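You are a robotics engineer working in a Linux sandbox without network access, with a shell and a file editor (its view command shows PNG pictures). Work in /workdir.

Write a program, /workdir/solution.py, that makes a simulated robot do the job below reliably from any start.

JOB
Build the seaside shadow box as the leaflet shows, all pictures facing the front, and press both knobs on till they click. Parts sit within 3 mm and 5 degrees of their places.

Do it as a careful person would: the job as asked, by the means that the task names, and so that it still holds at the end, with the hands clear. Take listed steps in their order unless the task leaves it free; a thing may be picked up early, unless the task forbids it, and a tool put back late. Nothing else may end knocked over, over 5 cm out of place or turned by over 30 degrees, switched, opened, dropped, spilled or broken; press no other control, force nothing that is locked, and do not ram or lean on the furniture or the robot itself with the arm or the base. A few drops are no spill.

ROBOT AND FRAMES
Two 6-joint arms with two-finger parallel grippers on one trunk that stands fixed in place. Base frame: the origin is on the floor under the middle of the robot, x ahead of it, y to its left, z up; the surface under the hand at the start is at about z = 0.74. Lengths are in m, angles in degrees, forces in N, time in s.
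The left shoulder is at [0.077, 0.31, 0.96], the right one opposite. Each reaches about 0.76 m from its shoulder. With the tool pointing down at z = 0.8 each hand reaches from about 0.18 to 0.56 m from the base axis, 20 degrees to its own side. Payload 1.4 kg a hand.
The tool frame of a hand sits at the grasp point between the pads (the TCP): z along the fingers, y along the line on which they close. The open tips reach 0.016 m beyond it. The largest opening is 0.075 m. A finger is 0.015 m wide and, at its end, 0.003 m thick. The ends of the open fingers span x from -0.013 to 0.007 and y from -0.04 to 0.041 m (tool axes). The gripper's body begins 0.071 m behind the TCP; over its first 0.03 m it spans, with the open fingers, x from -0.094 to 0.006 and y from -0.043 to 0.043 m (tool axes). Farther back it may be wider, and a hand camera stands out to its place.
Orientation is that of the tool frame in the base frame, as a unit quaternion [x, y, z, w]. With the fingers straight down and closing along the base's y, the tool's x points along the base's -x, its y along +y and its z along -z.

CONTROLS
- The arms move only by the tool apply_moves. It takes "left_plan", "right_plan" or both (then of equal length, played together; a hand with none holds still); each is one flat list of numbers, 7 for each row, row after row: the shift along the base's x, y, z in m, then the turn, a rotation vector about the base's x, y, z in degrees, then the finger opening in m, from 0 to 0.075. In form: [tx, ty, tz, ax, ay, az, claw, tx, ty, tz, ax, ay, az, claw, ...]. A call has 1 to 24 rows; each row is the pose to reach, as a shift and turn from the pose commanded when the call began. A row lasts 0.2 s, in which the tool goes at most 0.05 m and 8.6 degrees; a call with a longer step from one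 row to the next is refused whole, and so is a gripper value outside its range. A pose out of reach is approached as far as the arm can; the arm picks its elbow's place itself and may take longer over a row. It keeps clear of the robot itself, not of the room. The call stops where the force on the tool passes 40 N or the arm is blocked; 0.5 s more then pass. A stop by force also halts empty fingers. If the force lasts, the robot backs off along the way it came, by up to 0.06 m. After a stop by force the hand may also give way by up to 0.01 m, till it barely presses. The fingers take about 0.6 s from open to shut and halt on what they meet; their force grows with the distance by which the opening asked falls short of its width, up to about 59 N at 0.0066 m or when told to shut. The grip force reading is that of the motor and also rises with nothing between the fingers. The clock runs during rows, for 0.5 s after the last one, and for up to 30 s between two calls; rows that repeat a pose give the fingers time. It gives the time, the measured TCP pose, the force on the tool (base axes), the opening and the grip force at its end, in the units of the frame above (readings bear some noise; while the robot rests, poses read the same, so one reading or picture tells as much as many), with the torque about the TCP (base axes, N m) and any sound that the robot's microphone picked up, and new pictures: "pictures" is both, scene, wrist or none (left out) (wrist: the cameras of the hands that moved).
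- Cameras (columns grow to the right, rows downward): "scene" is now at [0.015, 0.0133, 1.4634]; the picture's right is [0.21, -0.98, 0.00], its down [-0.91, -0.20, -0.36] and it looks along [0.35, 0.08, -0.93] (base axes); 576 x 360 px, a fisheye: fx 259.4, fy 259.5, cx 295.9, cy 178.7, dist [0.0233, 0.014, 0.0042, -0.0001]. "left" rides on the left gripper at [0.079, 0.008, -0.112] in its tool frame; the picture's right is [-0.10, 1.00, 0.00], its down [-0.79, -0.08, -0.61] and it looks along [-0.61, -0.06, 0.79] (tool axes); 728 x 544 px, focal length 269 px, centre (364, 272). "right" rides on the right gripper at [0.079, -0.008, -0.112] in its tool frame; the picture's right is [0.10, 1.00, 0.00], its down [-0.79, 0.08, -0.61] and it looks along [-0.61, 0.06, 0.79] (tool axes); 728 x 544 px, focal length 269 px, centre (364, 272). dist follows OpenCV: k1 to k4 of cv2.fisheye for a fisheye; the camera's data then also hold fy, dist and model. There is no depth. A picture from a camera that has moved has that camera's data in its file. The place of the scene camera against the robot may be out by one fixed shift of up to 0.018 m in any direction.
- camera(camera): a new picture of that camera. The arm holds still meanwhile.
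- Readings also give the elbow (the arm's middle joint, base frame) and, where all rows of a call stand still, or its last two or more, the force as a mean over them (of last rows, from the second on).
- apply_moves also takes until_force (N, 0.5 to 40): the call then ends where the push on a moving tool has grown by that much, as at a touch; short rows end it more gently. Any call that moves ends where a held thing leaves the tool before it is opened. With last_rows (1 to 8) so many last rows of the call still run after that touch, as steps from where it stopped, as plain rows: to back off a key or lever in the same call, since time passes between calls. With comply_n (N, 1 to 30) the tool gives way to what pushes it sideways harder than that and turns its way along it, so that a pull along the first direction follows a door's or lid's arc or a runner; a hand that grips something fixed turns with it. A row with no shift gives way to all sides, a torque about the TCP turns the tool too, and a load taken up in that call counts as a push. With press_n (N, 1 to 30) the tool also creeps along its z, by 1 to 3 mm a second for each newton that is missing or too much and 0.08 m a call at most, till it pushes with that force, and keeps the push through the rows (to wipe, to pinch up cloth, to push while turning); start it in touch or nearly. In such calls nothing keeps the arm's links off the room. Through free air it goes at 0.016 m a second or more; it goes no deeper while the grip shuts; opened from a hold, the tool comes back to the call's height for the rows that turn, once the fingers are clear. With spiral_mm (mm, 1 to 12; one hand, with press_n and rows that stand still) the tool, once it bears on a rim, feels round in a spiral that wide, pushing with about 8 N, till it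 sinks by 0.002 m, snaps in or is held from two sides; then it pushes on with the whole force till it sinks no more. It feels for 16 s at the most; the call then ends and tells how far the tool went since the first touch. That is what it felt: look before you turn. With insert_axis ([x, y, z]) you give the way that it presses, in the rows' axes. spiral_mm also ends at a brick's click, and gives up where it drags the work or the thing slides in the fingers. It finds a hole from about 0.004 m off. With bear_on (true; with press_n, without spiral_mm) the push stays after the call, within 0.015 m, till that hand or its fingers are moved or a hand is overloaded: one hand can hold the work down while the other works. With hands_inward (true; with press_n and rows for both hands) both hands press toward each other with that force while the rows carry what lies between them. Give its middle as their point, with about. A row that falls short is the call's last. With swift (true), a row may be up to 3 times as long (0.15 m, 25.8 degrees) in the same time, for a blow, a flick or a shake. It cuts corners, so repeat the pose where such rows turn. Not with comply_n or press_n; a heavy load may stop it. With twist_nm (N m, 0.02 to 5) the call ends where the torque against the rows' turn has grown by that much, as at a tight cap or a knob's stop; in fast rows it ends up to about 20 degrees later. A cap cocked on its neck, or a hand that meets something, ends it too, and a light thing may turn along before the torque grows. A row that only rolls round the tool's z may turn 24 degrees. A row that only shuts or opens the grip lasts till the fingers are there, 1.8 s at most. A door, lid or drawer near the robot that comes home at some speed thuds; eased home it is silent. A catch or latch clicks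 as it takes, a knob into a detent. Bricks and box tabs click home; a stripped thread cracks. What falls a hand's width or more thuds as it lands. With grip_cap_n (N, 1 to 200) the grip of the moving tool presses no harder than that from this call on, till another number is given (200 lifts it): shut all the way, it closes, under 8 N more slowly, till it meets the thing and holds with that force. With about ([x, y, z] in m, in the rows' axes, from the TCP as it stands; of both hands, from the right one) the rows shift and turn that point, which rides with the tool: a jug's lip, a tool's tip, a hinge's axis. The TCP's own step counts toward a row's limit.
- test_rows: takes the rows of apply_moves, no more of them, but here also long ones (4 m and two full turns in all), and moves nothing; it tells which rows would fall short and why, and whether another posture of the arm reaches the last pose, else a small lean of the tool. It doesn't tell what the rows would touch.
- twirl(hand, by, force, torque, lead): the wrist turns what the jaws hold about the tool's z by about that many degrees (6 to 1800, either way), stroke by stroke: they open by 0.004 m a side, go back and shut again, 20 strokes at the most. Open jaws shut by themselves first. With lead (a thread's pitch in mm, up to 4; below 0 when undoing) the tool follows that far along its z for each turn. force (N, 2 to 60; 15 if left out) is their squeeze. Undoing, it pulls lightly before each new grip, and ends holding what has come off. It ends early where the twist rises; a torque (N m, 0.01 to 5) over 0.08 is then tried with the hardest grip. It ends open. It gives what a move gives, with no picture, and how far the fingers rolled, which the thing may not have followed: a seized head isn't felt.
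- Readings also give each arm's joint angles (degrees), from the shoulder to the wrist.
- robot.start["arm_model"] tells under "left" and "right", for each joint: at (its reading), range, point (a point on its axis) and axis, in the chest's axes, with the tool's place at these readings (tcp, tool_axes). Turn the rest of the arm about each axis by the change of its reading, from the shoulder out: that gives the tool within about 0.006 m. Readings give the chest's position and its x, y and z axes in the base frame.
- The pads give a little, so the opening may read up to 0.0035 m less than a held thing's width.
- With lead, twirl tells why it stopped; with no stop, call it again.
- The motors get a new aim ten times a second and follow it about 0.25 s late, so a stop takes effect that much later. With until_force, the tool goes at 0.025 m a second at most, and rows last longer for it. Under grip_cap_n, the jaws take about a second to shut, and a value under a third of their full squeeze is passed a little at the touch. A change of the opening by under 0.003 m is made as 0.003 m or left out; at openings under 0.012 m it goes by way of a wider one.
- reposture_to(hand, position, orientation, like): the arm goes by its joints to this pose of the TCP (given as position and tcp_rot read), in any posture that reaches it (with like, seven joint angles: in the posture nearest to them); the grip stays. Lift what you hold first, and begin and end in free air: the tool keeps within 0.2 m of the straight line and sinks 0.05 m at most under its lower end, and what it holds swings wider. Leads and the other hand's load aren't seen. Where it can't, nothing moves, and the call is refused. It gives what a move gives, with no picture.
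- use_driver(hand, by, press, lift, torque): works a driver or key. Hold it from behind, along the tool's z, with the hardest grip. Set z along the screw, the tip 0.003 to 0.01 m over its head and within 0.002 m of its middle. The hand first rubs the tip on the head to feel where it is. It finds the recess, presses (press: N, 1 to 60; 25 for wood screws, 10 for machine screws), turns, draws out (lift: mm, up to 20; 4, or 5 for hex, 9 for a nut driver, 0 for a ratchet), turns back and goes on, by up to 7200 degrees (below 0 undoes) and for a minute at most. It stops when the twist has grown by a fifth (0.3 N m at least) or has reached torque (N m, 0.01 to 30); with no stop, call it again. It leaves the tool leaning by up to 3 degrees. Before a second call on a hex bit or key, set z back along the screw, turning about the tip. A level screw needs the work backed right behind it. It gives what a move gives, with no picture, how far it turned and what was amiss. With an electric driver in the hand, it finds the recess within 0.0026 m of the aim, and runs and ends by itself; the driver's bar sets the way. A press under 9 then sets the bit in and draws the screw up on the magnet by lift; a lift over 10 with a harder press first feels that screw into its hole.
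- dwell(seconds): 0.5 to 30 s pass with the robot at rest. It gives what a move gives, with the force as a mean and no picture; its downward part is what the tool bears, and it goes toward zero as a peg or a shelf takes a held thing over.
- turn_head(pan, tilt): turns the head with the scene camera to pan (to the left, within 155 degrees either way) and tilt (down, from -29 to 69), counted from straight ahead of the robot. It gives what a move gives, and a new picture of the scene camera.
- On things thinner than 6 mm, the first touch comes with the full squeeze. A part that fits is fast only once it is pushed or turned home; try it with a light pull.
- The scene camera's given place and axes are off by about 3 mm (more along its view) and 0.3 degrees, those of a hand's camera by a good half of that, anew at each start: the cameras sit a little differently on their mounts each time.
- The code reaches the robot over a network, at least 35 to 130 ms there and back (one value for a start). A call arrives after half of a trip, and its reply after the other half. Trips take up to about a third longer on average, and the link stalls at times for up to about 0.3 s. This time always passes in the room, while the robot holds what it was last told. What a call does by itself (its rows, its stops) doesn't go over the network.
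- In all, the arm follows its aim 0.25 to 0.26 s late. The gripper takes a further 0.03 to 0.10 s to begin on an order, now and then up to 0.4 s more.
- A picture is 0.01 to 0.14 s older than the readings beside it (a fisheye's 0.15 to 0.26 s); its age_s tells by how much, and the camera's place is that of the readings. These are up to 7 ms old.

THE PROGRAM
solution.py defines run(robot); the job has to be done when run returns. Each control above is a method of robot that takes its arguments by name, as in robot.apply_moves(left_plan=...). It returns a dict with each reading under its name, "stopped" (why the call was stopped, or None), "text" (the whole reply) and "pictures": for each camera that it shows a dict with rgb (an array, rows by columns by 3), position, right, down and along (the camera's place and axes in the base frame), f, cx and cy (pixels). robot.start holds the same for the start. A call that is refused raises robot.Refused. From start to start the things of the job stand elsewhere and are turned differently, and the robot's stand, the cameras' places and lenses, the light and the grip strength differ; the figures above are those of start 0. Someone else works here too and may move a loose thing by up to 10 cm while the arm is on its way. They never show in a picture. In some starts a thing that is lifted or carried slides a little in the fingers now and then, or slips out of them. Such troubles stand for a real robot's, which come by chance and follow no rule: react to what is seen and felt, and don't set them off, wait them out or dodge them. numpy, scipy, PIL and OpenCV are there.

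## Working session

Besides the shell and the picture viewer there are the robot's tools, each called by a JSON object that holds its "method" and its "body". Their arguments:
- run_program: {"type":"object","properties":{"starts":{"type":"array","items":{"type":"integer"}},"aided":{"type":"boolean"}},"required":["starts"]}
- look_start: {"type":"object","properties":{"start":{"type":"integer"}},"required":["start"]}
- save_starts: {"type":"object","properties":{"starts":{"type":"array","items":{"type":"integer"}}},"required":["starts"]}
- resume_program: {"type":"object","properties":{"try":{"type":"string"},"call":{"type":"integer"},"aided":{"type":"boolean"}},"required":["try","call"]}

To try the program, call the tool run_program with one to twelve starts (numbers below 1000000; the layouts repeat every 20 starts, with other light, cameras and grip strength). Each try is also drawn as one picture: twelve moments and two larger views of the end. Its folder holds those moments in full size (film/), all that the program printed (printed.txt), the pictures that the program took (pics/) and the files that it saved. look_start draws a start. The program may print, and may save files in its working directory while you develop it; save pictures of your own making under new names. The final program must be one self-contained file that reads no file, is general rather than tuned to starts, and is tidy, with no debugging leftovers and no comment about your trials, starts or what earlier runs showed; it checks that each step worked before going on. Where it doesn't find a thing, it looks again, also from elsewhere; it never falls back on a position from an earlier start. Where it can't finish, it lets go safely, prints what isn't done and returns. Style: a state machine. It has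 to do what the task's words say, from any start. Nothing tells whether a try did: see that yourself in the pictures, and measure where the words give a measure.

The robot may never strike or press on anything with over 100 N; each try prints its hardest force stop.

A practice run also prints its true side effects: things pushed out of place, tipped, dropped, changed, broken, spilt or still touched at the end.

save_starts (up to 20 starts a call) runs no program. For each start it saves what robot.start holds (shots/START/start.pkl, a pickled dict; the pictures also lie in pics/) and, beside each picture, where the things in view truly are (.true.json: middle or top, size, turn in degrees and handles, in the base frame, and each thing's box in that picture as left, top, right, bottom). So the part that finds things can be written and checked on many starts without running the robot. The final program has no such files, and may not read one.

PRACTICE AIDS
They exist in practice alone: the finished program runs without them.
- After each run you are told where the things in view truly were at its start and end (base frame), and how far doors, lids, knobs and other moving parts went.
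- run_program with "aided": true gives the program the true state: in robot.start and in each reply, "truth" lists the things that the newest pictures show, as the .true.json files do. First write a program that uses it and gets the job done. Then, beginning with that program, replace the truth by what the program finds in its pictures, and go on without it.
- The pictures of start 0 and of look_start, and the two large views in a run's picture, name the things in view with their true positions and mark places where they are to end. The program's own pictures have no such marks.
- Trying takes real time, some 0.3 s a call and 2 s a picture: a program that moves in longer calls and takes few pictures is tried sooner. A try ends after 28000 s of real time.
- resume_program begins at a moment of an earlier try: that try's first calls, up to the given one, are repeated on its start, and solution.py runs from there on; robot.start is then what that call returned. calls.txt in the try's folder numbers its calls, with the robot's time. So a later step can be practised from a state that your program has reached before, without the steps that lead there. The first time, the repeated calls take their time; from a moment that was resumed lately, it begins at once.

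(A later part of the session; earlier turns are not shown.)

```bash
cd /workdir && cat src/30_track.py src/40_parts.py
```

```text
# ---------------------------------------------------------------------------
# Comparing a rendered view with a real picture
# ---------------------------------------------------------------------------
CHANNELS = np.array([[0.33, 0.45, 0.22], [1.5, -1.5, 0.0], [-0.6, -0.6, 1.2]], np.float32)


def features(rgb, blur=0.7):
    """Log brightness and two log colour ratios: steps in them hardly depend on the light."""
    return cv2.transform(np.log(cv2.GaussianBlur(rgb.astype(np.float32), (0, 0), blur) + 14), CHANNELS)


def gradients(image):
    return (cv2.Sobel(image, cv2.CV_32F, 1, 0, scale=0.125), cv2.Sobel(image, cv2.CV_32F, 0, 1, scale=0.125))


def sample(image, x, y):
    return cv2.remap(image, x.astype(np.float32), y.astype(np.float32), cv2.INTER_LINEAR,
                     borderMode=cv2.BORDER_REPLICATE)


class Picture:
    """A pinhole picture, with its features at full, half and quarter size."""

    def __init__(self, rgb, lens):
        self.rgb, self.lens, self.levels = rgb, lens, {}

    def level(self, shrink):
        if shrink not in self.levels:
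            lens = self.lens.scaled(1 / shrink)
            whole = self.rgb[:lens.height * shrink, :lens.width * shrink]
            small = cv2.resize(whole, (lens.width, lens.height), interpolation=cv2.INTER_AREA)
            self.levels[shrink] = lens, features(small)
        return self.levels[shrink]


def window_round(items, camera, lens, margin):
    """The part of the picture in which the items lie, or None."""
    points = np.vstack([apply(inverse(camera) @ T, mesh.packed().corners) for mesh, T in items])
    if points[:, 2].max() < 0.02:
        return None
    pixels = lens.project(points)
    x0, y0 = np.maximum(pixels.min(0) - margin, 0).astype(int)
    x1, y1 = np.minimum(pixels.max(0) + margin, (lens.width, lens.height)).astype(int)
    return (x0, y0, x1, y1) if min(x1 - x0, y1 - y0) > 8 else None


class Edges:
    """Points on the edges of a rendered view, and how well the picture matches them when shifted.

    targets are the items whose edges count, others only stand in front or behind, and
    nothing near the screens (the hand's own fingers) is used.
    """
    STEP = 0.5

    def __init__(self, picture, camera, targets, others=(), screens=(), shrink=1, reach=4, most=500):
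        lens, real = picture.level(shrink)
        self.count, self.scale = 0, shrink
        window = window_round(targets, camera, lens, 8)
        if window is None:
            return
        crop = lens.cropped(*window)
        colour, owner, nearness = render([*targets, *others, *screens], camera, crop, 2 if shrink < 4 else 3)
        drawn = features(colour)
        gx, gy = gradients(drawn)
        xx, xy, yy = (np.einsum("ijk,ijk->ij", a, b) for a, b in ((gx, gx), (gx, gy), (gy, gy)))
        strength = np.sqrt(xx + yy)
        usable = strength > 0.045
        if screens:
            hidden = (owner >= len(targets) + len(others)).astype(np.uint8)
            usable &= cv2.dilate(hidden, disc_kernel(max(2, 6 // shrink))) == 0
        usable[:4] = usable[-4:] = usable[:, :4] = usable[:, -4:] = False
        v, u = np.nonzero(usable)
        if not len(u):
            return
        angle = 0.5 * np.arctan2(2 * xy[v, u], xx[v, u] - yy[v, u])
        normal = np.c_[np.cos(angle), np.sin(angle)]
        across = np.rint(normal).astype(int)
        ridge = ((strength[v, u] >= strength[v + across[:, 1], u + across[:, 0]])
                 & (strength[v, u] > strength[v - across[:, 1], u - across[:, 0]]))
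        u, v, normal = u[ridge], v[ridge], normal[ridge]
        around = np.array([(0, 0), (1, 0), (-1, 0), (0, 1), (0, -1), (1, 1), (1, -1), (-1, 1), (-1, -1)])
        us, vs = u[:, None] + around[:, 0], v[:, None] + around[:, 1]
        pick = np.arange(len(u)), nearness[vs, us].argmax(1)
        item, near = owner[vs, us][pick], nearness[vs, us][pick]
        chosen = []
        for number in range(len(targets)):
            own = np.flatnonzero(item == number)
            chosen.append(own[np.random.default_rng(0).permutation(len(own))[:most]])
        chosen = np.concatenate(chosen)
        self.count = len(chosen)
        if not self.count:
            return
        self.item, self.normal = item[chosen], normal[chosen]
        local = np.c_[u, v][chosen].astype(float)
        self.pixel = local + window[:2]
        self.point = crop.rays(local) / near[chosen, None]
        self.focal = lens.f
        self.shifts = np.arange(-reach, reach + 0.01, self.STEP)
        self._match(drawn, local, real, reach)

    def _slopes(self, image, pixels, half):
        """The change of the features across each edge, smoothed along it."""
        steps = np.arange(-half - self.STEP, half + self.STEP + 0.01, self.STEP)
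        nx, ny = self.normal[:, :1], self.normal[:, 1:]
        values = sum(sample(image, pixels[:, :1] + nx * steps - ny * side, pixels[:, 1:] + ny * steps + nx * side)
                     for side in (-1.2, 0, 1.2)) / 3
        return (values[:, 2:] - values[:, :-2]) / (2 * self.STEP)

    def _match(self, drawn, local, real, reach, half=3.0):
        taper = np.exp(-0.5 * (np.arange(-half, half + 0.01, self.STEP) / 2.0) ** 2).astype(np.float32)
        wanted, seen = self._slopes(drawn, local, half), self._slopes(real, self.pixel, half + reach)
        windows = np.lib.stride_tricks.sliding_window_view(seen, len(taper), 1)
        product = np.einsum("nsct,ntc->ns", windows, wanted * taper[:, None])
        energy = np.lib.stride_tricks.sliding_window_view((seen ** 2).sum(2), len(taper), 1) @ taper
        self.contrast = np.sqrt((wanted ** 2).sum(2) @ taper)
        floor = (0.22 * self.contrast[:, None]) ** 2 + 0.035 ** 2
        self.score = product / (self.contrast[:, None] * np.sqrt(energy + floor))
        self.wanted = wanted * taper[:, None], wanted

    def slopes(self):
        """How far each edge point moves across its edge, in pixels, for a step in the camera's frame."""
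        x, y, z = self.point.T
        nx, ny = self.normal.T
        by_shift = self.focal * np.c_[nx / z, ny / z, -(nx * x + ny * y) / z ** 2]
        return np.c_[by_shift, np.cross(self.point, by_shift)]

    def peaks(self, expected, spread):
        """For each point, the best match near the expected shift: its shift and its score."""
        rows = np.arange(self.count)
        inner = self.score[:, 1:-1]
        summit = (inner >= self.score[:, :-2]) & (inner > self.score[:, 2:])
        merit = np.where(summit, inner - 0.15 * ((self.shifts[1:-1] - expected[:, None]) / spread) ** 2, -1e9)
        best = merit.argmax(1) + 1
        before, at, after = (self.score[rows, best + k] for k in (-1, 0, 1))
        fraction = np.clip(0.5 * (after - before) / np.maximum(2 * at - before - after, 1e-6), -1, 1)
        return self.shifts[best] + fraction * self.STEP, np.where(summit.any(1), at, 0)

    def solve(self, slopes, prior, start):
        """The step that best lays the edges on the picture, given a prior (information, mean 0).

        slopes holds each point's movement for a unit of each unknown, and start is the step
        that the rendering already contains. Gives the whole step, the information that the
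        picture adds, and each point's agreement from 0 to 1.
        """
        step = np.zeros(len(start))
        spread = max(self.shifts[-1] * 0.6, 1.0)
        share = 1 / (0.45 ** 2 * 6)
        for _ in range(9):
            expected = slopes @ step
            found, score = self.peaks(expected, spread)
            agreement = np.clip((score - 0.3) / 0.4, 0, 1) / (1 + ((found - expected) / (0.8 * spread)) ** 2) ** 2
            weighted = slopes * (agreement * share * np.minimum(self.contrast / 0.3, 1))[:, None]
            information = weighted.T @ slopes
            step = np.linalg.solve(information + prior, weighted.T @ found - prior @ start)
            spread = max(spread * 0.7, 0.9)
        agreement = np.clip((score - 0.3) / 0.3, 0, 1) * (np.abs(found - slopes @ step) < 1.2)
        return start + step, information, agreement


def disc_kernel(radius):
    return cv2.getStructuringElement(cv2.MORPH_ELLIPSE, (2 * radius + 1, 2 * radius + 1))


def direction_field(image):
    """Gradients scaled to about unit length wherever there is an edge."""
    field = np.dstack(gradients(image))
    return field / np.sqrt((field ** 2).sum(2, keepdims=True) + 0.06 ** 2)


def slide(picture, camera, targets, others, screens, reach, shrink=2):
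    """Slides a rendered view over the picture by up to reach pixels.

    Gives the best score, the shift in pixels, and the middle of the targets' edges in the
    camera's frame; or None if the targets are not in view.
    """
    lens, real = picture.level(shrink)
    window = window_round(targets, camera, lens, 3)
    if window is None:
        return None
    crop = lens.cropped(*window)
    colour, owner, nearness = render([*targets, *others], camera, crop)
    own = ((owner >= 0) & (owner < len(targets))).astype(np.uint8)
    key = "field", shrink
    if key not in picture.levels:
        field = direction_field(real)
        if screens:
            hidden = (render(screens, camera, lens, 1)[1] >= 0).astype(np.uint8)
            field[cv2.dilate(hidden, disc_kernel(max(2, 6 // shrink))) > 0] = 0
        picture.levels[key] = field
    template = direction_field(features(colour)) * cv2.dilate(own, disc_kernel(1))[..., None]
    weight = (template ** 2).sum(2)
    v, u = np.nonzero((weight > 0.3) & (own > 0))
    if len(u) < 8:
        return None
    r = int(np.ceil(reach / shrink))
    x0, y0, x1, y1 = window
    area = np.pad(picture.levels[key], ((r, r), (r, r), (0, 0)))[y0:y1 + 2 * r, x0:x1 + 2 * r]
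    scores = sum(cv2.matchTemplate(np.ascontiguousarray(area[..., k:k + 3]),
                                   np.ascontiguousarray(template[..., k:k + 3]), cv2.TM_CCORR) for k in (0, 3))
    _, best, _, place = cv2.minMaxLoc(scores / weight.sum())
    middle = crop.rays([[u.mean(), v.mean()]])[0] / nearness[v, u].mean()
    return best, (np.array(place) - r) * float(shrink), middle


# ---------------------------------------------------------------------------
# The kit. Every part has x to the right, y to the back and z up from its foot (mm).
# ---------------------------------------------------------------------------
TABLE_Z = 0.74
BOARD_TOP, FLOOR_TOP, POST_TOP, PIN_TOP, LID_THICKNESS = 7.0, 12.0, 103.0, 118.5, 5.0
PINS = (np.array([-80.5, -54.5]), np.array([80.5, 54.5]))

TABLE_COLOUR, SAND, SEA, BEECH = (200, 172, 130), (200, 182, 124), (72, 142, 190), (205, 172, 122)
WALNUT, WALNUT_TOP, PLYWOOD, SLATE = (128, 82, 54), (158, 110, 80), (150, 112, 80), (104, 108, 112)
WHITE, RED, YELLOW, GREEN = (235, 230, 222), (180, 42, 44), (220, 175, 45), (80, 150, 70)
PALE_BLUE, TEAL, NAVY, CHARCOAL = (170, 205, 225), (85, 165, 165), (35, 85, 150), (62, 62, 64)


def rectangle(x0, x1, z0, z1):
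    return [(x0, z0), (x1, z0), (x1, z1), (x0, z1)]


def stroke(a, b, width):
    a, b = np.array(a, float), np.array(b, float)
    side = np.array([b[1] - a[1], a[0] - b[0]]) * width / 2 / np.linalg.norm(b - a)
    return [a - side, b - side, b + side, a + side]


def plate(pieces, paint=(), edge=PLYWOOD, back=PLYWOOD):
    """A 4 mm plate from convex (outline, colour) pieces, with painted shapes on its front."""
    mesh = Mesh()
    for outline, colour in pieces:
        mesh.loft([(x, -2, z) for x, z in outline], [(x, 2, z) for x, z in outline], edge, (colour, back or colour))
    for layer, (outline, colour) in enumerate(paint):
        for side in (-1, 1)[:1 if back else 2]:
            mesh.face([(x, side * (2.02 + 0.002 * layer), z) for x, z in outline], colour, (0, side, 0))
    return mesh


def tab(length, colour=PLYWOOD, height=9.5):
    return rectangle(-length / 2, length / 2, 0, height), colour


def breakers(length, count, top, drop, colour, foam, tab_length):
    width = length / count
    arc = [(width / 2 * s, top - drop * s * s) for s in np.linspace(1, -1, 7)]
    pieces, paint = [tab(tab_length)], []
    for middle in (np.arange(count) - (count - 1) / 2) * width:
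        foot = [(middle - width / 2, 9.5), (middle + width / 2, 9.5)]
        pieces.append((foot + [(middle + x, z) for x, z in arc], foam))
        paint.append((foot + [(middle + x, z - 2.6) for x, z in arc], colour))
    return plate(pieces, paint)


def huts_mesh():
    pieces, paint = [tab(30)], []
    for x, colour in ((-20, RED), (0, YELLOW), (20, GREEN)):
        foot = [(x - 10, 9.5), (x + 10, 9.5)]
        pieces.append((foot + [(x + 10, 35.7), (x, 45), (x - 10, 35.7)], WHITE))
        paint += [(foot + [(x + 10, 33.2), (x, 42.3), (x - 10, 33.2)], colour),
                  (rectangle(x - 4.2, x + 4.2, 13.2, 32), WHITE), (disc(x, 37.8, 2.1, 8), WHITE)]
    return plate(pieces, paint)


def boat_mesh():
    return plate([tab(18, (45, 110, 160), 21.5), ([(-15, 21.5), (15, 21.5), (22, 31.5), (-22, 31.5)], RED),
                  ([(-20.5, 31.5), (21, 31.5), (1, 62), (-1, 62)], WALNUT)],
                 [([(-18, 32.2), (-1, 32.2), (-1, 59)], YELLOW), ([(1, 31.7), (20, 31.7), (1, 61)], WHITE),
                  ([(-18.5, 27.2), (18.5, 27.2), (19.5, 29), (-19.5, 29)], WHITE)])


def pier_mesh():
    return plate([tab(38), (rectangle(-34, 34, 9.5, 44), (105, 165, 195)), (rectangle(-28, -2, 44, 54), WHITE),
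                  ([(-30, 54), (0, 54), (-9, 61), (-21, 61)], GREEN)],
                 [(rectangle(-34, 34, 40, 44), WALNUT)]
                 + [(rectangle(x - 1.2, x + 1.2, 9.5, 40), WALNUT) for x in range(-30, 31, 10)]
                 + [(rectangle(x - 1.5, x + 1.5, 46, 52), (35, 55, 90)) for x in (-24, -18, -12, -6)])


def lighthouse_mesh():
    def band(z0, z1):
        a, b = (10.3 - (z - 25) * 4 / 45 for z in (z0, z1))
        return [(-a, z0), (a, z0), (b, z1), (-b, z1)]

    return plate([tab(22), ([(-18, 9.5), (18, 9.5), (16, 20), (11, 25), (-12, 25), (-17, 21)], (105, 95, 88)),
                  (band(25, 70), RED), (rectangle(-8.3, 8.3, 70, 73), (35, 32, 30)),
                  (rectangle(-5, 5, 73, 79.7), YELLOW), ([(-6.8, 79.7), (6.8, 79.7), (0, 87)], RED)],
                 [(band(z0, z1), WHITE) for z0, z1 in ((25, 31.7), (39.5, 46.7), (54.5, 61.7))])


def wheel_mesh():
    cabins = disc(0, 58, 23.5, 12)
    return plate([tab(26), (disc(0, 58, 29, 24), PALE_BLUE),
                  ([(-19.7, 9.5), (19.7, 9.5), (10.5, 31.5), (-10.5, 31.5)], PALE_BLUE)],
                 [(stroke((0, 58), (x, 9.5), 2.5), (70, 82, 92)) for x in (-16, 16)]
                 + [(disc(x, z, 3.7, 10), (RED, YELLOW, (125, 75, 165))[k % 3]) for k, (x, z) in enumerate(cabins)]
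                 + [(disc(0, 58, 3, 10), RED)])


def side_mesh():
    return plate([(rectangle(-50, 50, 0, 90), WHITE)],
                 [(rectangle(x, x + 8, 0, 90), TEAL) for x in range(-44, 44, 16)], WHITE, None)


def sky_mesh():
    return plate([(rectangle(-76, 76, 0, 90), (125, 180, 230))],
                 [(rectangle(-76, 76, 0, 30.5), (50, 115, 170)), (disc(15, 73, 9), (245, 210, 70))], BEECH, BEECH)


def pane_mesh():
    """Only the pane's white border is drawn; its middle is clear."""
    border = (rectangle(-76, -66, 0, 90), rectangle(66, 76, 0, 90), rectangle(-66, 66, 83, 90),
              rectangle(-66, 66, 0, 7))
    return plate([(outline, WHITE) for outline in border], (), (150, 158, 158), (175, 178, 176))


def add_socket(mesh, x, y, z, length, height, colour, floor, slot=4.7, wall=3.0, lead=1.0):
    def ring(grow, level):
        a, b = (length + slot - 4) / 2 + grow, slot / 2 + grow
        return np.array([(u, v, level) for u, v in rectangle(x - a, x + a, y - b, y + b)])

    rings = [ring(wall, z), ring(wall, z + height), ring(lead, z + height), ring(0, z + height - 1.5 * lead),
             ring(0, z + 0.05)]
    up = np.array([0, 0, 1])
    for k, outward in enumerate(np.array([(-1, 0, 0), (0, -1, 0), (1, 0, 0), (0, 1, 0)])):
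        for a, b, facing, shade in zip(rings, rings[1:], (outward, up, up, -outward), (0.6, 1, 0.92, 0.42)):
            mesh.face([a[k - 1], a[k], b[k], b[k - 1]], colour, facing, shade)
    mesh.face(rings[-1], floor, up, 0.7)


def post_mesh():
    """A corner post with its two grooves; its outer corner is at the origin."""
    mesh, neck = Mesh(), POST_TOP - 1.5
    pillars = ((-11.6, 0, -11.6, 0, (1, 0, 1, 0)), (-16, -7.9, -16, -7.9, (0, 1, 0, 1)),
               (-16, -11.6, -3.3, 0, (0, 0, 1, 0)), (-3.3, 0, -16, -11.6, (1, 0, 0, 0)))
    for x0, x1, y0, y1, grooved in pillars:
        low = rectangle(x0, x1, y0, y1)
        high = rectangle(*(np.array([x0, x1, y0, y1]) + 1.2 * np.array(grooved) * (1, -1, 1, -1)))
        for k, (outward, side) in enumerate((((-1, 0, 0), 0), ((0, -1, 0), 2), ((1, 0, 0), 1), ((0, 1, 0), 3))):
            a, b = low[k - 1], low[k]
            mesh.face([(*a, FLOOR_TOP), (*b, FLOOR_TOP), (*b, neck), (*a, neck)], WALNUT, outward,
                      0.25 if grooved[side] else None)
            mesh.face([(*a, neck), (*b, neck), (*high[k], POST_TOP), (*high[k - 1], POST_TOP)], WALNUT, outward)
        mesh.face([(*corner, POST_TOP) for corner in high], WALNUT_TOP, (0, 0, 1))
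    return mesh
```

```bash
cd /workdir && cat dev/util.py dev/boxmodel.py dev/parts2.py dev/ba.py dev/t2.py dev/kin.py dev/cam.py dev/base.py mont.py dev/truth.py
```

```text
import sys,pickle,time,glob,os
sys.path.insert(0,'/workdir');sys.path.insert(0,'/workdir/dev')
for f in ['src/00_head.py','src/10_geometry.py','src/20_render.py','src/30_track.py','dev/boxmodel.py','src/40_parts.py','dev/parts2.py']: exec(compile(open('/workdir/'+f).read(),f,'exec'))
from mont import mont,zoom
np.set_printoptions(precision=2,suppress=True,linewidth=200)
def campose(c): return pose(c['position'],Rotation.from_matrix(np.array([c['right'],c['down'],c['along']]).T).as_matrix())
def toolpose(r,s): return pose(r[s+'_position'],Rotation.from_quat(r[s+'_tcp_rot']).as_matrix())
def pic(c): return Picture(c['rgb'],Lens(c['f'],c['cx']-0.5,c['cy']-0.5,728,544))
def aim(camera,middle,px,f):
    a=middle/middle[2];b=a+np.r_[px/f,0];a/=np.linalg.norm(a);b/=np.linalg.norm(b)
    return camera@pose(matrix=rotation(np.cross(b,a)))
def fitcam(P,cam,mount,targets,others,w,coarse=True,sig=(0.02,0.1),log=False):
    scr=lambda cam:hand_items(cam@inverse(mount),w)
    if coarse:
        best=None
        for a in(-6,-3,0,3,6):
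            c=cam@turn('z',a);r=slide(P,c,targets,others,scr(c),50)
            if r and(best is None or r[0]>best[0]):best=(r[0],aim(c,r[2],r[1],P.lens.f))
        if best is None:return None
        cam=best[1]
    prior=np.diag([sig[0]**-2]*3+[sig[1]**-2]*3);x=np.zeros(6);c0=cam
    for shrink,reach in (((4,4),(2,4)) if coarse else ())+((2,3),(1,3),(1,2)):
        E=Edges(P,cam,targets,others,scr(cam),shrink,reach)
        if E.count<10:return None
        x,H,ag=E.solve(-E.slopes(),prior,x);cam=c0@nudge(x)
        if log:print('  ',shrink,E.count,ag.mean().round(2),x[:3]*1000,np.degrees(x[3:]))
    return cam,H,ag,E
def overlay(P,cam,items,s=1):
    lens=P.lens.scaled(s);col,own,near=render(items,cam,lens,2)
    im=cv2.resize(P.rgb,(lens.width,lens.height),interpolation=cv2.INTER_CUBIC)
    e=cv2.Canny(col,30,60)>0;im[e]=(im[e]*0.35+np.array([0,255,0])*0.65).astype(np.uint8);return im
TABLE_COLOUR=(200,172,130)
WALNUT=(128,82,54);SAND=(200,180,122);SEA=(72,142,190);BEECH=(210,175,125)
def socket(mesh,x,y,z,length,colour,height=8,slot=4.8,wall=2.8,lead=1.3,floor=None):
    """length: inner length"""
    def ring(grow,zz):
        a,b=length/2+grow,slot/2+grow
        return np.array([(x-a,y-b,zz),(x+a,y-b,zz),(x+a,y+b,zz),(x-a,y+b,zz)])
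    rings=[ring(wall,z),ring(wall,z+height),ring(lead,z+height),ring(0,z+height-1.5*lead),ring(0,z+0.05)]
    for k in range(4):
        for j,(a,b) in enumerate(zip(rings,rings[1:])):
            q=np.array([a[k-1],a[k],b[k],b[k-1]]);out=(q.mean(0)-(x,y,0))*(1,1,0);out/=np.linalg.norm(out)
            mesh.face(q,colour,(out,(0,0,1),(0,0,1),-out)[j],(0.6,1,0.92,0.42)[j])
    mesh.face(rings[-1],floor or (120,105,80),(0,0,1),0.7)
def post(P):
    """corner post at +x +y, outer corner at the origin"""
    m=Mesh();F,H,S=P['F'],P['H'],P['S'];g=P['g']/2;c=P['c'];ch=P['ch']
    gy,dx,gx,dy=P['gy'],P['dx'],P['gx'],P['dy']
    def col(x0,x1,y0,y1,lead,dark):
        lo=[(x0,y0),(x1,y0),(x1,y1),(x0,y1)]
        a0,a1,b0,b1=x0+c*lead[0],x1-c*lead[1],y0+c*lead[2],y1-c*lead[3]
        hi=[(a0,b0),(a1,b0),(a1,b1),(a0,b1)]
        outs=[(0,-1,0),(1,0,0),(0,1,0),(-1,0,0)];ds=[dark[2],dark[1],dark[3],dark[0]]
        for k in range(4):
            p,q=lo[k],lo[(k+1)%4];r,s=hi[k],hi[(k+1)%4]
            m.face([(*p,F),(*q,F),(*q,H-ch),(*p,H-ch)],WALNUT,outs[k],0.25 if ds[k] else None)
            m.face([(*p,H-ch),(*q,H-ch),(*s,H),(*r,H)],WALNUT,outs[k])
        m.face([(*p,H) for p in hi],(165,118,92),(0,0,1))
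    col(-dx,0,-dy,0,(1,0,1,0),(1,0,1,0))
    col(-S,-gx-g,-S,-gy-g,(0,1,0,1),(0,1,0,1))
    col(-S,-dx,-gy+g,0,(0,0,1,0),(0,0,1,0))
    col(-gx+g,0,-S,-dy,(1,0,0,0),(1,0,0,0))
    return m
NAMES=['surf','huts','boat','wave','pier','lighthouse','wheel']
P0=dict(F=12,H=104,S=16,g=4.8,c=1.2,ch=2.5,gy=5.2,dx=11.6,gx=5.4,dy=11.6,px=81,py=55,pr=3.4,pt=2.0,ph=119.5,pc=3,sh=8,slot=4.8,wall=2.8,lead=1.3)
for n,(x,y,l) in zip(NAMES,[(0,-36,61),(-36,-17,31),(38,-17,19),(0,1,77),(-32,19,39),(48,21,23),(4,37,27)]):P0[n+'x']=x;P0[n+'y']=y;P0[n+'l']=l
def box_mesh(P):
    m=Mesh().block((-88,88),(-62,62),(0,P['F']),WALNUT,SAND)
    m.face([(-28,-62.1,1),(28,-62.1,1),(28,-62.1,11),(-28,-62.1,11)],(190,145,50),(0,-1,0))
    p=post(P)
    for sx in(-1,1):
        for sy in(-1,1): m.add(p,pose((88*sx*MM,62*sy*MM,0),np.diag([sx,sy,1.])))
    for s in(-1,1):
        m.drum(s*P['px'],s*P['py'],(P['H'],P['ph']-P['pc']),(P['pr'],P['pr']),BEECH,False).drum(s*P['px'],s*P['py'],(P['ph']-P['pc'],P['ph']),(P['pr'],P['pt']),BEECH)
    for n in NAMES: socket(m,P[n+'x'],P[n+'y'],P['F'],P[n+'l'],(205,185,130) if n in('surf','huts') else SEA,P['sh'],P['slot'],P['wall'],P['lead'])
    return m
def finger_mesh():
    m=Mesh()
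    prof=[(16,-1,6,0,3),(-11,-22,7,0,7),(-50,-50,7,0,26),(-71,-94,7,0,26)]
    rings=[[(x0,y0,z),(x1,y0,z),(x1,y1,z),(x0,y1,z)] for z,x0,x1,y0,y1 in [(16,-9,6,0,3)]+prof[1:]]
    for a,b in zip(rings,rings[1:]):m.loft(a,b,(70,70,72))
    return m
FINGER=finger_mesh();PALM=Mesh().block((-94,6),(-48,48),(-120,-60),(70,70,72))
def hand_items(T,w): return [(FINGER,T@shift(y=w/2)),(FINGER,T@shift(y=-w/2)@pose(matrix=np.diag([1,-1,1.]))),(PALM,T)]
P0.update(F=12,H=103,S=16,g=4.6,c=1.2,ch=1.5,gy=5.6,dx=11.6,gx=5.6,dy=11.6,px=80.5,py=54.5,pr=3,pt=1.8,ph=118.5,pc=2,sh=8.6,slot=4.7,wall=3.0,lead=1.0)
TABS=dict(zip(NAMES,[60,30,18,76,38,22,26]))
for n in NAMES:P0[n+'l']=TABS[n]+0.7
BOX=box_mesh(P0)
HOLD=dict(surf=(-62,-105),huts=(85,-105),boat=(85,-50),wave=(-62,-50),pier=(-75,10),lighthouse=(95,10),wheel=(15,10))
SLATE=(104,108,112);HOLDER=(200,170,120)
def cutboard(Q):
    m=Mesh().block((-140,140),(-140,140),(0,Q['t']),(80,82,85),SLATE)
    for n,(x,y) in HOLD.items():socket(m,x,y,Q['t'],TABS[n]+Q['cl'],HOLDER,Q['h'],Q['slot'],Q['wall'],Q['lead'],(70,72,75))
    for x in(-66,66):socket(m,x,85,Q['t'],100+Q['cl'],HOLDER,Q['h2'],Q['slot'],Q['wall'],Q['lead'],(70,72,75))
    return m
Q0=dict(t=7,cl=1,h=8,h2=12,slot=5,wall=3,lead=1)
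def panelboard(Q):
    m=Mesh().block((-140,140),(-140,140),(0,Q['t']),(80,82,85),SLATE)
    for y in(60,115):socket(m,-30,y,Q['t'],152+Q['cl'],HOLDER,Q['h2'],Q['slot'],Q['wall'],Q['lead'],(70,72,75))
    for x in(Q['rx0'],Q['rx1']):m.block((x-Q['rw']/2,x+Q['rw']/2),(Q['ry0'],Q['ry1']),(Q['t'],Q['rh']),HOLDER)
    return m
Q0.update(rx0=-90,rx1=60,rw=8,ry0=-110,ry1=-10,rh=16)
def topframe(Q):
    m=Mesh();t=Q['t'];a,b=Q['a'],Q['b']
    for xs,ys in(((-88,88),(-62,-b)),((-88,88),(b,62)),((-88,-a),(-b,b)),((a,88),(-b,b))):m.block(xs,ys,(0,t),WALNUT,WALNUT_TOP)
    for s in(-1,1):
        m.block(sorted((s*Q['f0'],s*Q['f1'])),(-Q['fw'],Q['fw']),(t,Q['z0']),WALNUT)
        m.face([(x,y,t+0.05) for x,y in disc(s*Q['hx'],s*Q['hy'],Q['hr'])],(50,34,24),(0,0,1))
    m.block((-Q['L'],Q['L']),(-Q['w'],Q['w']),(Q['z0'],Q['z1']),WALNUT,WALNUT_TOP)
    return m
T0=dict(t=5,a=68,b=43,f0=70,f1=84,fw=7,z0=16,hx=80.5,hy=54.5,hr=3.5,L=84,w=7,z1=28)
def boards(Q):
    m=Mesh().block((Q['cx0'],Q['cx1']),(Q['cy0'],Q['cy1']),(0,Q['t']),(70,72,75),SLATE)
    for n,(x,y) in HOLD.items():add_socket(m,x,y,Q['t'],TABS[n],Q['h'],BEECH,(70,72,75),Q['slot'],Q['wall'],Q['lead'])
    for x in(-66,66):add_socket(m,x,85,Q['t'],100,Q['h2'],BEECH,(70,72,75),Q['slot'],Q['wall'],Q['lead'])
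    for n,(x,y) in HOLD.items():m.add(CUT[n],shift(x*MM,y*MM,Q['t']*MM))
    for x in(-66,66):m.add(SIDE,shift(x*MM,85*MM,Q['t']*MM))
    p=Mesh().block((Q['px0'],Q['px1']),(Q['py0'],Q['py1']),(0,Q['t']),(70,72,75),SLATE)
    for y in(60,115):add_socket(p,-30,y,Q['t'],152,Q['h2'],BEECH,(70,72,75),Q['slot'],Q['wall'],Q['lead'])
    for x in(Q['rx0'],Q['rx1']):p.block((x-Q['rw']/2,x+Q['rw']/2),(Q['ry0'],Q['ry1']),(Q['t'],Q['rh']),BEECH)
    p.add(SKY,shift(-.03,.115,Q['t']*MM))
    return m,p
CUT=dict(surf=breakers(128,7,25,4.5,(165,205,200),WHITE,60),huts=huts_mesh(),boat=boat_mesh(),wave=breakers(132,6,36,4.5,NAVY,(130,170,215),76),pier=pier_mesh(),lighthouse=lighthouse_mesh(),wheel=wheel_mesh())
SIDE=side_mesh();SKY=sky_mesh();PANE=pane_mesh()
Q1=dict(cx0=-140,cx1=140,cy0=-140,cy1=140,px0=-140,px1=136,py0=-140,py1=140,t=7,h=8.6,h2=12,slot=5,wall=3,lead=1,rx0=-108,rx1=48,rw=8,ry0=-100,ry1=-20,rh=16)
from util import *
def param_slopes(E,P,cam,build,par,keys,base_items,eps=0.25):
    lens=P.lens;win=window_round(base_items,cam,lens,10);crop=lens.cropped(*win)
    loc=E.pixel-win[:2]
    def prof(items): return E._slopes(features(render(items,cam,crop,4)[0]),loc,3.0)
    def val(items):
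        im=features(render(items,cam,crop,4)[0]);st=np.arange(-3,3.01,.5);nx,ny=E.normal[:,:1],E.normal[:,1:]
        return E._slopes(im,loc,3.5)
    g=val(base_items);dg=(g[:,2:]-g[:,:-2])/(2*E.STEP);tap=np.exp(-0.5*(np.arange(-3,3.01,.5)/2)**2)[None,:,None]
    den=(dg*dg*tap).sum((1,2))+1e-9;cols=[]
    for k in keys:
        a=val(build(k,eps));b=val(build(k,-eps));d=((a-b)/(2*eps))[:,1:-1]
        cols.append(-(d*dg*tap).sum((1,2))/den)
    return np.array(cols).T
def bundle(views,make,par,keys,iters=3,sig=1.0,most=1500):
    """views: dicts with P, cam, screens(cam); make(par)->items (or function of view)"""
    par=dict(par);p0=np.array([par[k] for k in keys],float)
    for it in range(iters):
        cache={}
        def build(k,e):
            if (k,e) not in cache:q=dict(par);q[k]+=e;cache[k,e]=make(q)
            return cache[k,e]
        items=make(par);n=len(keys);A=np.eye(n)/sig**2;b=(p0-[par[k] for k in keys])/sig**2;ags=[]
        for v in views:
            sel=(lambda x:x(v)) if callable(items) else (lambda x:x)
            for reach in(3,2):
                E=Edges(v['P'],v['cam'],sel(items),v.get('others',()),v['screens'](v['cam']),1,reach,most)
                pr=v.get('prior',np.diag([1e3]*3+[1e2]*3))
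                x,H,ag=E.solve(-E.slopes(),pr,np.zeros(6));v['cam']=v['cam']@nudge(x)
            E=Edges(v['P'],v['cam'],sel(items),v.get('others',()),v['screens'](v['cam']),1,3,most)
            J=np.c_[param_slopes(E,v['P'],v['cam'],lambda k,e:sel(build(k,e)),par,keys,sel(items)),-E.slopes()]
            f,s=E.peaks(np.zeros(E.count),1.5);w=np.clip((s-.5)/.3,0,1)/(1+(f/1.0)**2)**2/0.4**2/4
            Hh=(J*w[:,None]).T@J;g=(J*w[:,None]).T@f;Hh[n:,n:]+=pr
            S=Hh[:n,n:]@np.linalg.inv(Hh[n:,n:]);A+=Hh[:n,:n]-S@Hh[n:,:n];b+=g[:n]-S@g[n:];ags.append(ag.mean())
        d=np.linalg.solve(A,b)
        for k,x in zip(keys,d):par[k]+=x
        print(it,np.round(np.mean(ags),3),np.abs(d).max().round(2),flush=True)
    sd=np.sqrt(np.diag(np.linalg.inv(A)))
    print(', '.join('%s=%.2f(%.2f)'%(k,par[k],s) for k,s in zip(keys,sd)))
    return par
from ba import *
o=pickle.load(open('/workdir/runs/005_start2/out.pkl','rb'));cams=pickle.load(open('cams.pkl','rb'))
B=pose((0.378,-0.082,0.74))@turn('z',-69)
views=[]
for i in (0,1,2,4,5,6,7,8,10):
    r=o[i];c=r['pictures']['right'];mount=inverse(toolpose(r,'right'))@campose(c)
    views.append(dict(P=pic(c),cam=cams[i],screens=lambda cam,m=mount:hand_items(cam@inverse(m),0.075)))
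par=bundle(views,lambda P:[(box_mesh(P),B)],P0,list(P0),iters=3)
pickle.dump(par,open('boxpar.pkl','wb'))
class Kin:
    def __init__(s,start,side):
        m=start['arm_model'][side];k=[0,1,3,4,5,6]
        s.k=k
        s.at=np.array(m['at'])[k];s.rng=np.array(m['range'])[k]
        s.pt=np.array(m['point'])[k]+start['chest position'];s.ax=np.array(m['axis'])[k]
        s.ax/=np.linalg.norm(s.ax,axis=1)[:,None]
        s.p0=np.array(m['tcp'])+start['chest position'];s.R0=Rot.from_matrix(np.array(m['tool_axes']).T).as_matrix()
    def fk(s,q,jac=False):
        R=np.eye(3);t=np.zeros(3);A=[];P=[]
        for i in range(6):
            A.append(R@s.ax[i]);P.append(R@s.pt[i]+t)
            Ri=cv2.Rodrigues(s.ax[i]*np.radians(q[i]-s.at[i]))[0]
            t=R@(s.pt[i]-Ri@s.pt[i])+t;R=R@Ri
        p=R@s.p0+t;Rt=R@s.R0
        if not jac:return p,Rt
        A=np.array(A);P=np.array(P)
        return p,Rt,np.vstack([np.cross(A,p-P).T,A.T])
    def ik(s,p,R,q=None,margin=0):
        q=s.at.copy() if q is None else np.array(q,float)
        for it in range(60):
            pp,RR,J=s.fk(q,True)
            e=np.r_[p-pp,0.2*cv2.Rodrigues(R@RR.T)[0].ravel()];J=J*np.array([1,1,1,.2,.2,.2])[:,None]
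            if np.linalg.norm(e)<1e-5:break
            dq=np.degrees(J.T@np.linalg.solve(J@J.T+1e-5*np.eye(6),e))
            dq*=min(1,25/np.abs(dq).max())
            q=np.clip(q+dq,s.rng[:,0]+margin,s.rng[:,1]-margin)
        return q,np.linalg.norm(e)
def rays(c,uv):
    uv=np.atleast_2d(np.array(uv,float))
    x=(uv[:,0]-c['cx'])/c['f'];y=(uv[:,1]-c['cy'])/c.get('fy',c['f'])
    if c.get('model')=='fisheye':
        td=np.hypot(x,y)+1e-12;t=td.copy();k=c['dist']
        for _ in range(8): t=td/(1+k[0]*t**2+k[1]*t**4+k[2]*t**6+k[3]*t**8)
        d=np.c_[x/td*np.sin(t),y/td*np.sin(t),np.cos(t)]
    else: d=np.c_[x,y,np.ones_like(x)]
    return d@np.array([c['right'],c['down'],c['along']])
def onz(c,uv,z):
    d=rays(c,uv);return c['position']+d*((z-c['position'][2])/d[:,2])[:,None]
def proj(c,P):
    Q=(np.atleast_2d(P)-c['position'])@np.array([c['right'],c['down'],c['along']]).T
    if c.get('model')=='fisheye':
        r=np.hypot(Q[:,0],Q[:,1])+1e-12;t=np.arctan2(r,Q[:,2]);k=c['dist']
        s=t*(1+k[0]*t**2+k[1]*t**4+k[2]*t**6+k[3]*t**8)/r
    else: s=1/Q[:,2]
    return np.c_[c['cx']+c['f']*Q[:,0]*s,c['cy']+c.get('fy',c['f'])*Q[:,1]*s]
import numpy as np, cv2, pickle
from scipy.spatial.transform import Rotation as Rot
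def rz(a): return Rot.from_euler('z',a,degrees=True).as_matrix()
def ry(a): return Rot.from_euler('y',a,degrees=True).as_matrix()
def rx(a): return Rot.from_euler('x',a,degrees=True).as_matrix()
DOWN=np.diag([-1.,1,-1])
class Arm:
    def __init__(s,robot,side):
        s.r=robot;s.side=side;s.last=robot.start
        s.p,s.R=s.read();s.w=robot.start[side+'_width']
    def read(s,rep=None):
        rep=rep or s.last
        return np.array(rep[s.side+'_position']),Rot.from_quat(rep[s.side+'_tcp_rot']).as_matrix()
    def go(s,p=None,R=None,w=None,step=0.04,astep=8,hold=0,pictures=None,**kw):
        p=s.p if p is None else np.array(p,float);R=s.R if R is None else R;w=s.w if w is None else w
        rv=Rot.from_matrix(R@s.R.T).as_rotvec(degrees=True);d=p-s.p
        n=max(1,int(np.ceil(max(np.linalg.norm(d)/step,np.linalg.norm(rv)/astep))))
        fr=list(np.arange(1,n+1)/n)+[1.]*hold
        f0=0
        while fr:
            c,fr=fr[:24],fr[24:]
            plan=[]
            for f in c: plan+=list(d*(f-f0))+list(rv*(f-f0))+[w]
            f0=c[-1]
            k=dict(kw)
            if pictures and not fr:k['pictures']=pictures
            s.last=s.r.apply_moves(**{s.side+'_plan':[float(x) for x in plan]},**k)
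            if s.last['stopped']:
                print('STOP',s.last['stopped']);s.p,s.R=s.read();s.w=w;return s.last
        s.p,s.R,s.w=p,R,w
        return s.last
def save(name,obj): pickle.dump(obj,open(name,'wb'))
import pickle,cv2,numpy as np,sys
def pics(path):
    o=pickle.load(open(path,'rb'))
    return [c for r in o for c in r['pictures'].values()]
def mont(ims,nc=2,out='v/a.png',sc=1,labels=None):
    ims=[np.ascontiguousarray(i) for i in ims]
    if sc!=1: ims=[cv2.resize(i,None,fx=sc,fy=sc,interpolation=cv2.INTER_CUBIC if sc>1 else cv2.INTER_AREA) for i in ims]
    h=max(i.shape[0] for i in ims);w=max(i.shape[1] for i in ims)
    g=np.zeros((h*((len(ims)+nc-1)//nc),w*nc,3),np.uint8)
    for k,i in enumerate(ims):
        if i.ndim==2:i=np.dstack([i]*3)
        g[k//nc*h:k//nc*h+i.shape[0],k%nc*w:k%nc*w+i.shape[1]]=i
        if labels is not None: cv2.putText(g,str(labels[k]),(k%nc*w+4,k//nc*h+16),0,0.55,(255,255,0),2)
    cv2.imwrite(out,g[...,::-1])
if __name__=='__main__':
    P=pics(sys.argv[1]);idx=[int(a) for a in sys.argv[2].split(',')];print(len(P))
    mont([P[i]['rgb'][::-1,::-1][170:] for i in idx],labels=idx)
def zoom(im,x0,y0,x1,y1,s,gamma=1,grid=10):
    z=cv2.resize(im[y0:y1,x0:x1],None,fx=s,fy=s,interpolation=cv2.INTER_CUBIC)
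    z=np.ascontiguousarray((255*(z/255.)**gamma).astype(np.uint8))
    if grid:
        for x in range(-(-x0//grid)*grid,x1,grid):
            X=int((x-x0+.5)*s);cv2.line(z,(X,0),(X,6),(255,255,0),1)
            if x%(2*grid)==0:cv2.putText(z,str(x),(X-12,18),0,0.38,(255,255,0),1)
        for y in range(-(-y0//grid)*grid,y1,grid):
            Y=int((y-y0+.5)*s);cv2.line(z,(0,Y),(6,Y),(255,255,0),1)
            if y%(2*grid)==0:cv2.putText(z,str(y),(8,Y+4),0,0.38,(255,255,0),1)
    return z
import json,numpy as np
def truth(s):
    th={}
    for c in ('scene','right','left'):
        for t in json.load(open(f'/workdir/shots/{s}/pics/000_{c}.true.json'))['things']:
            th[(t['name'],tuple(t['centre']))]=t
    return [t for k,t in sorted(th.items())]
```

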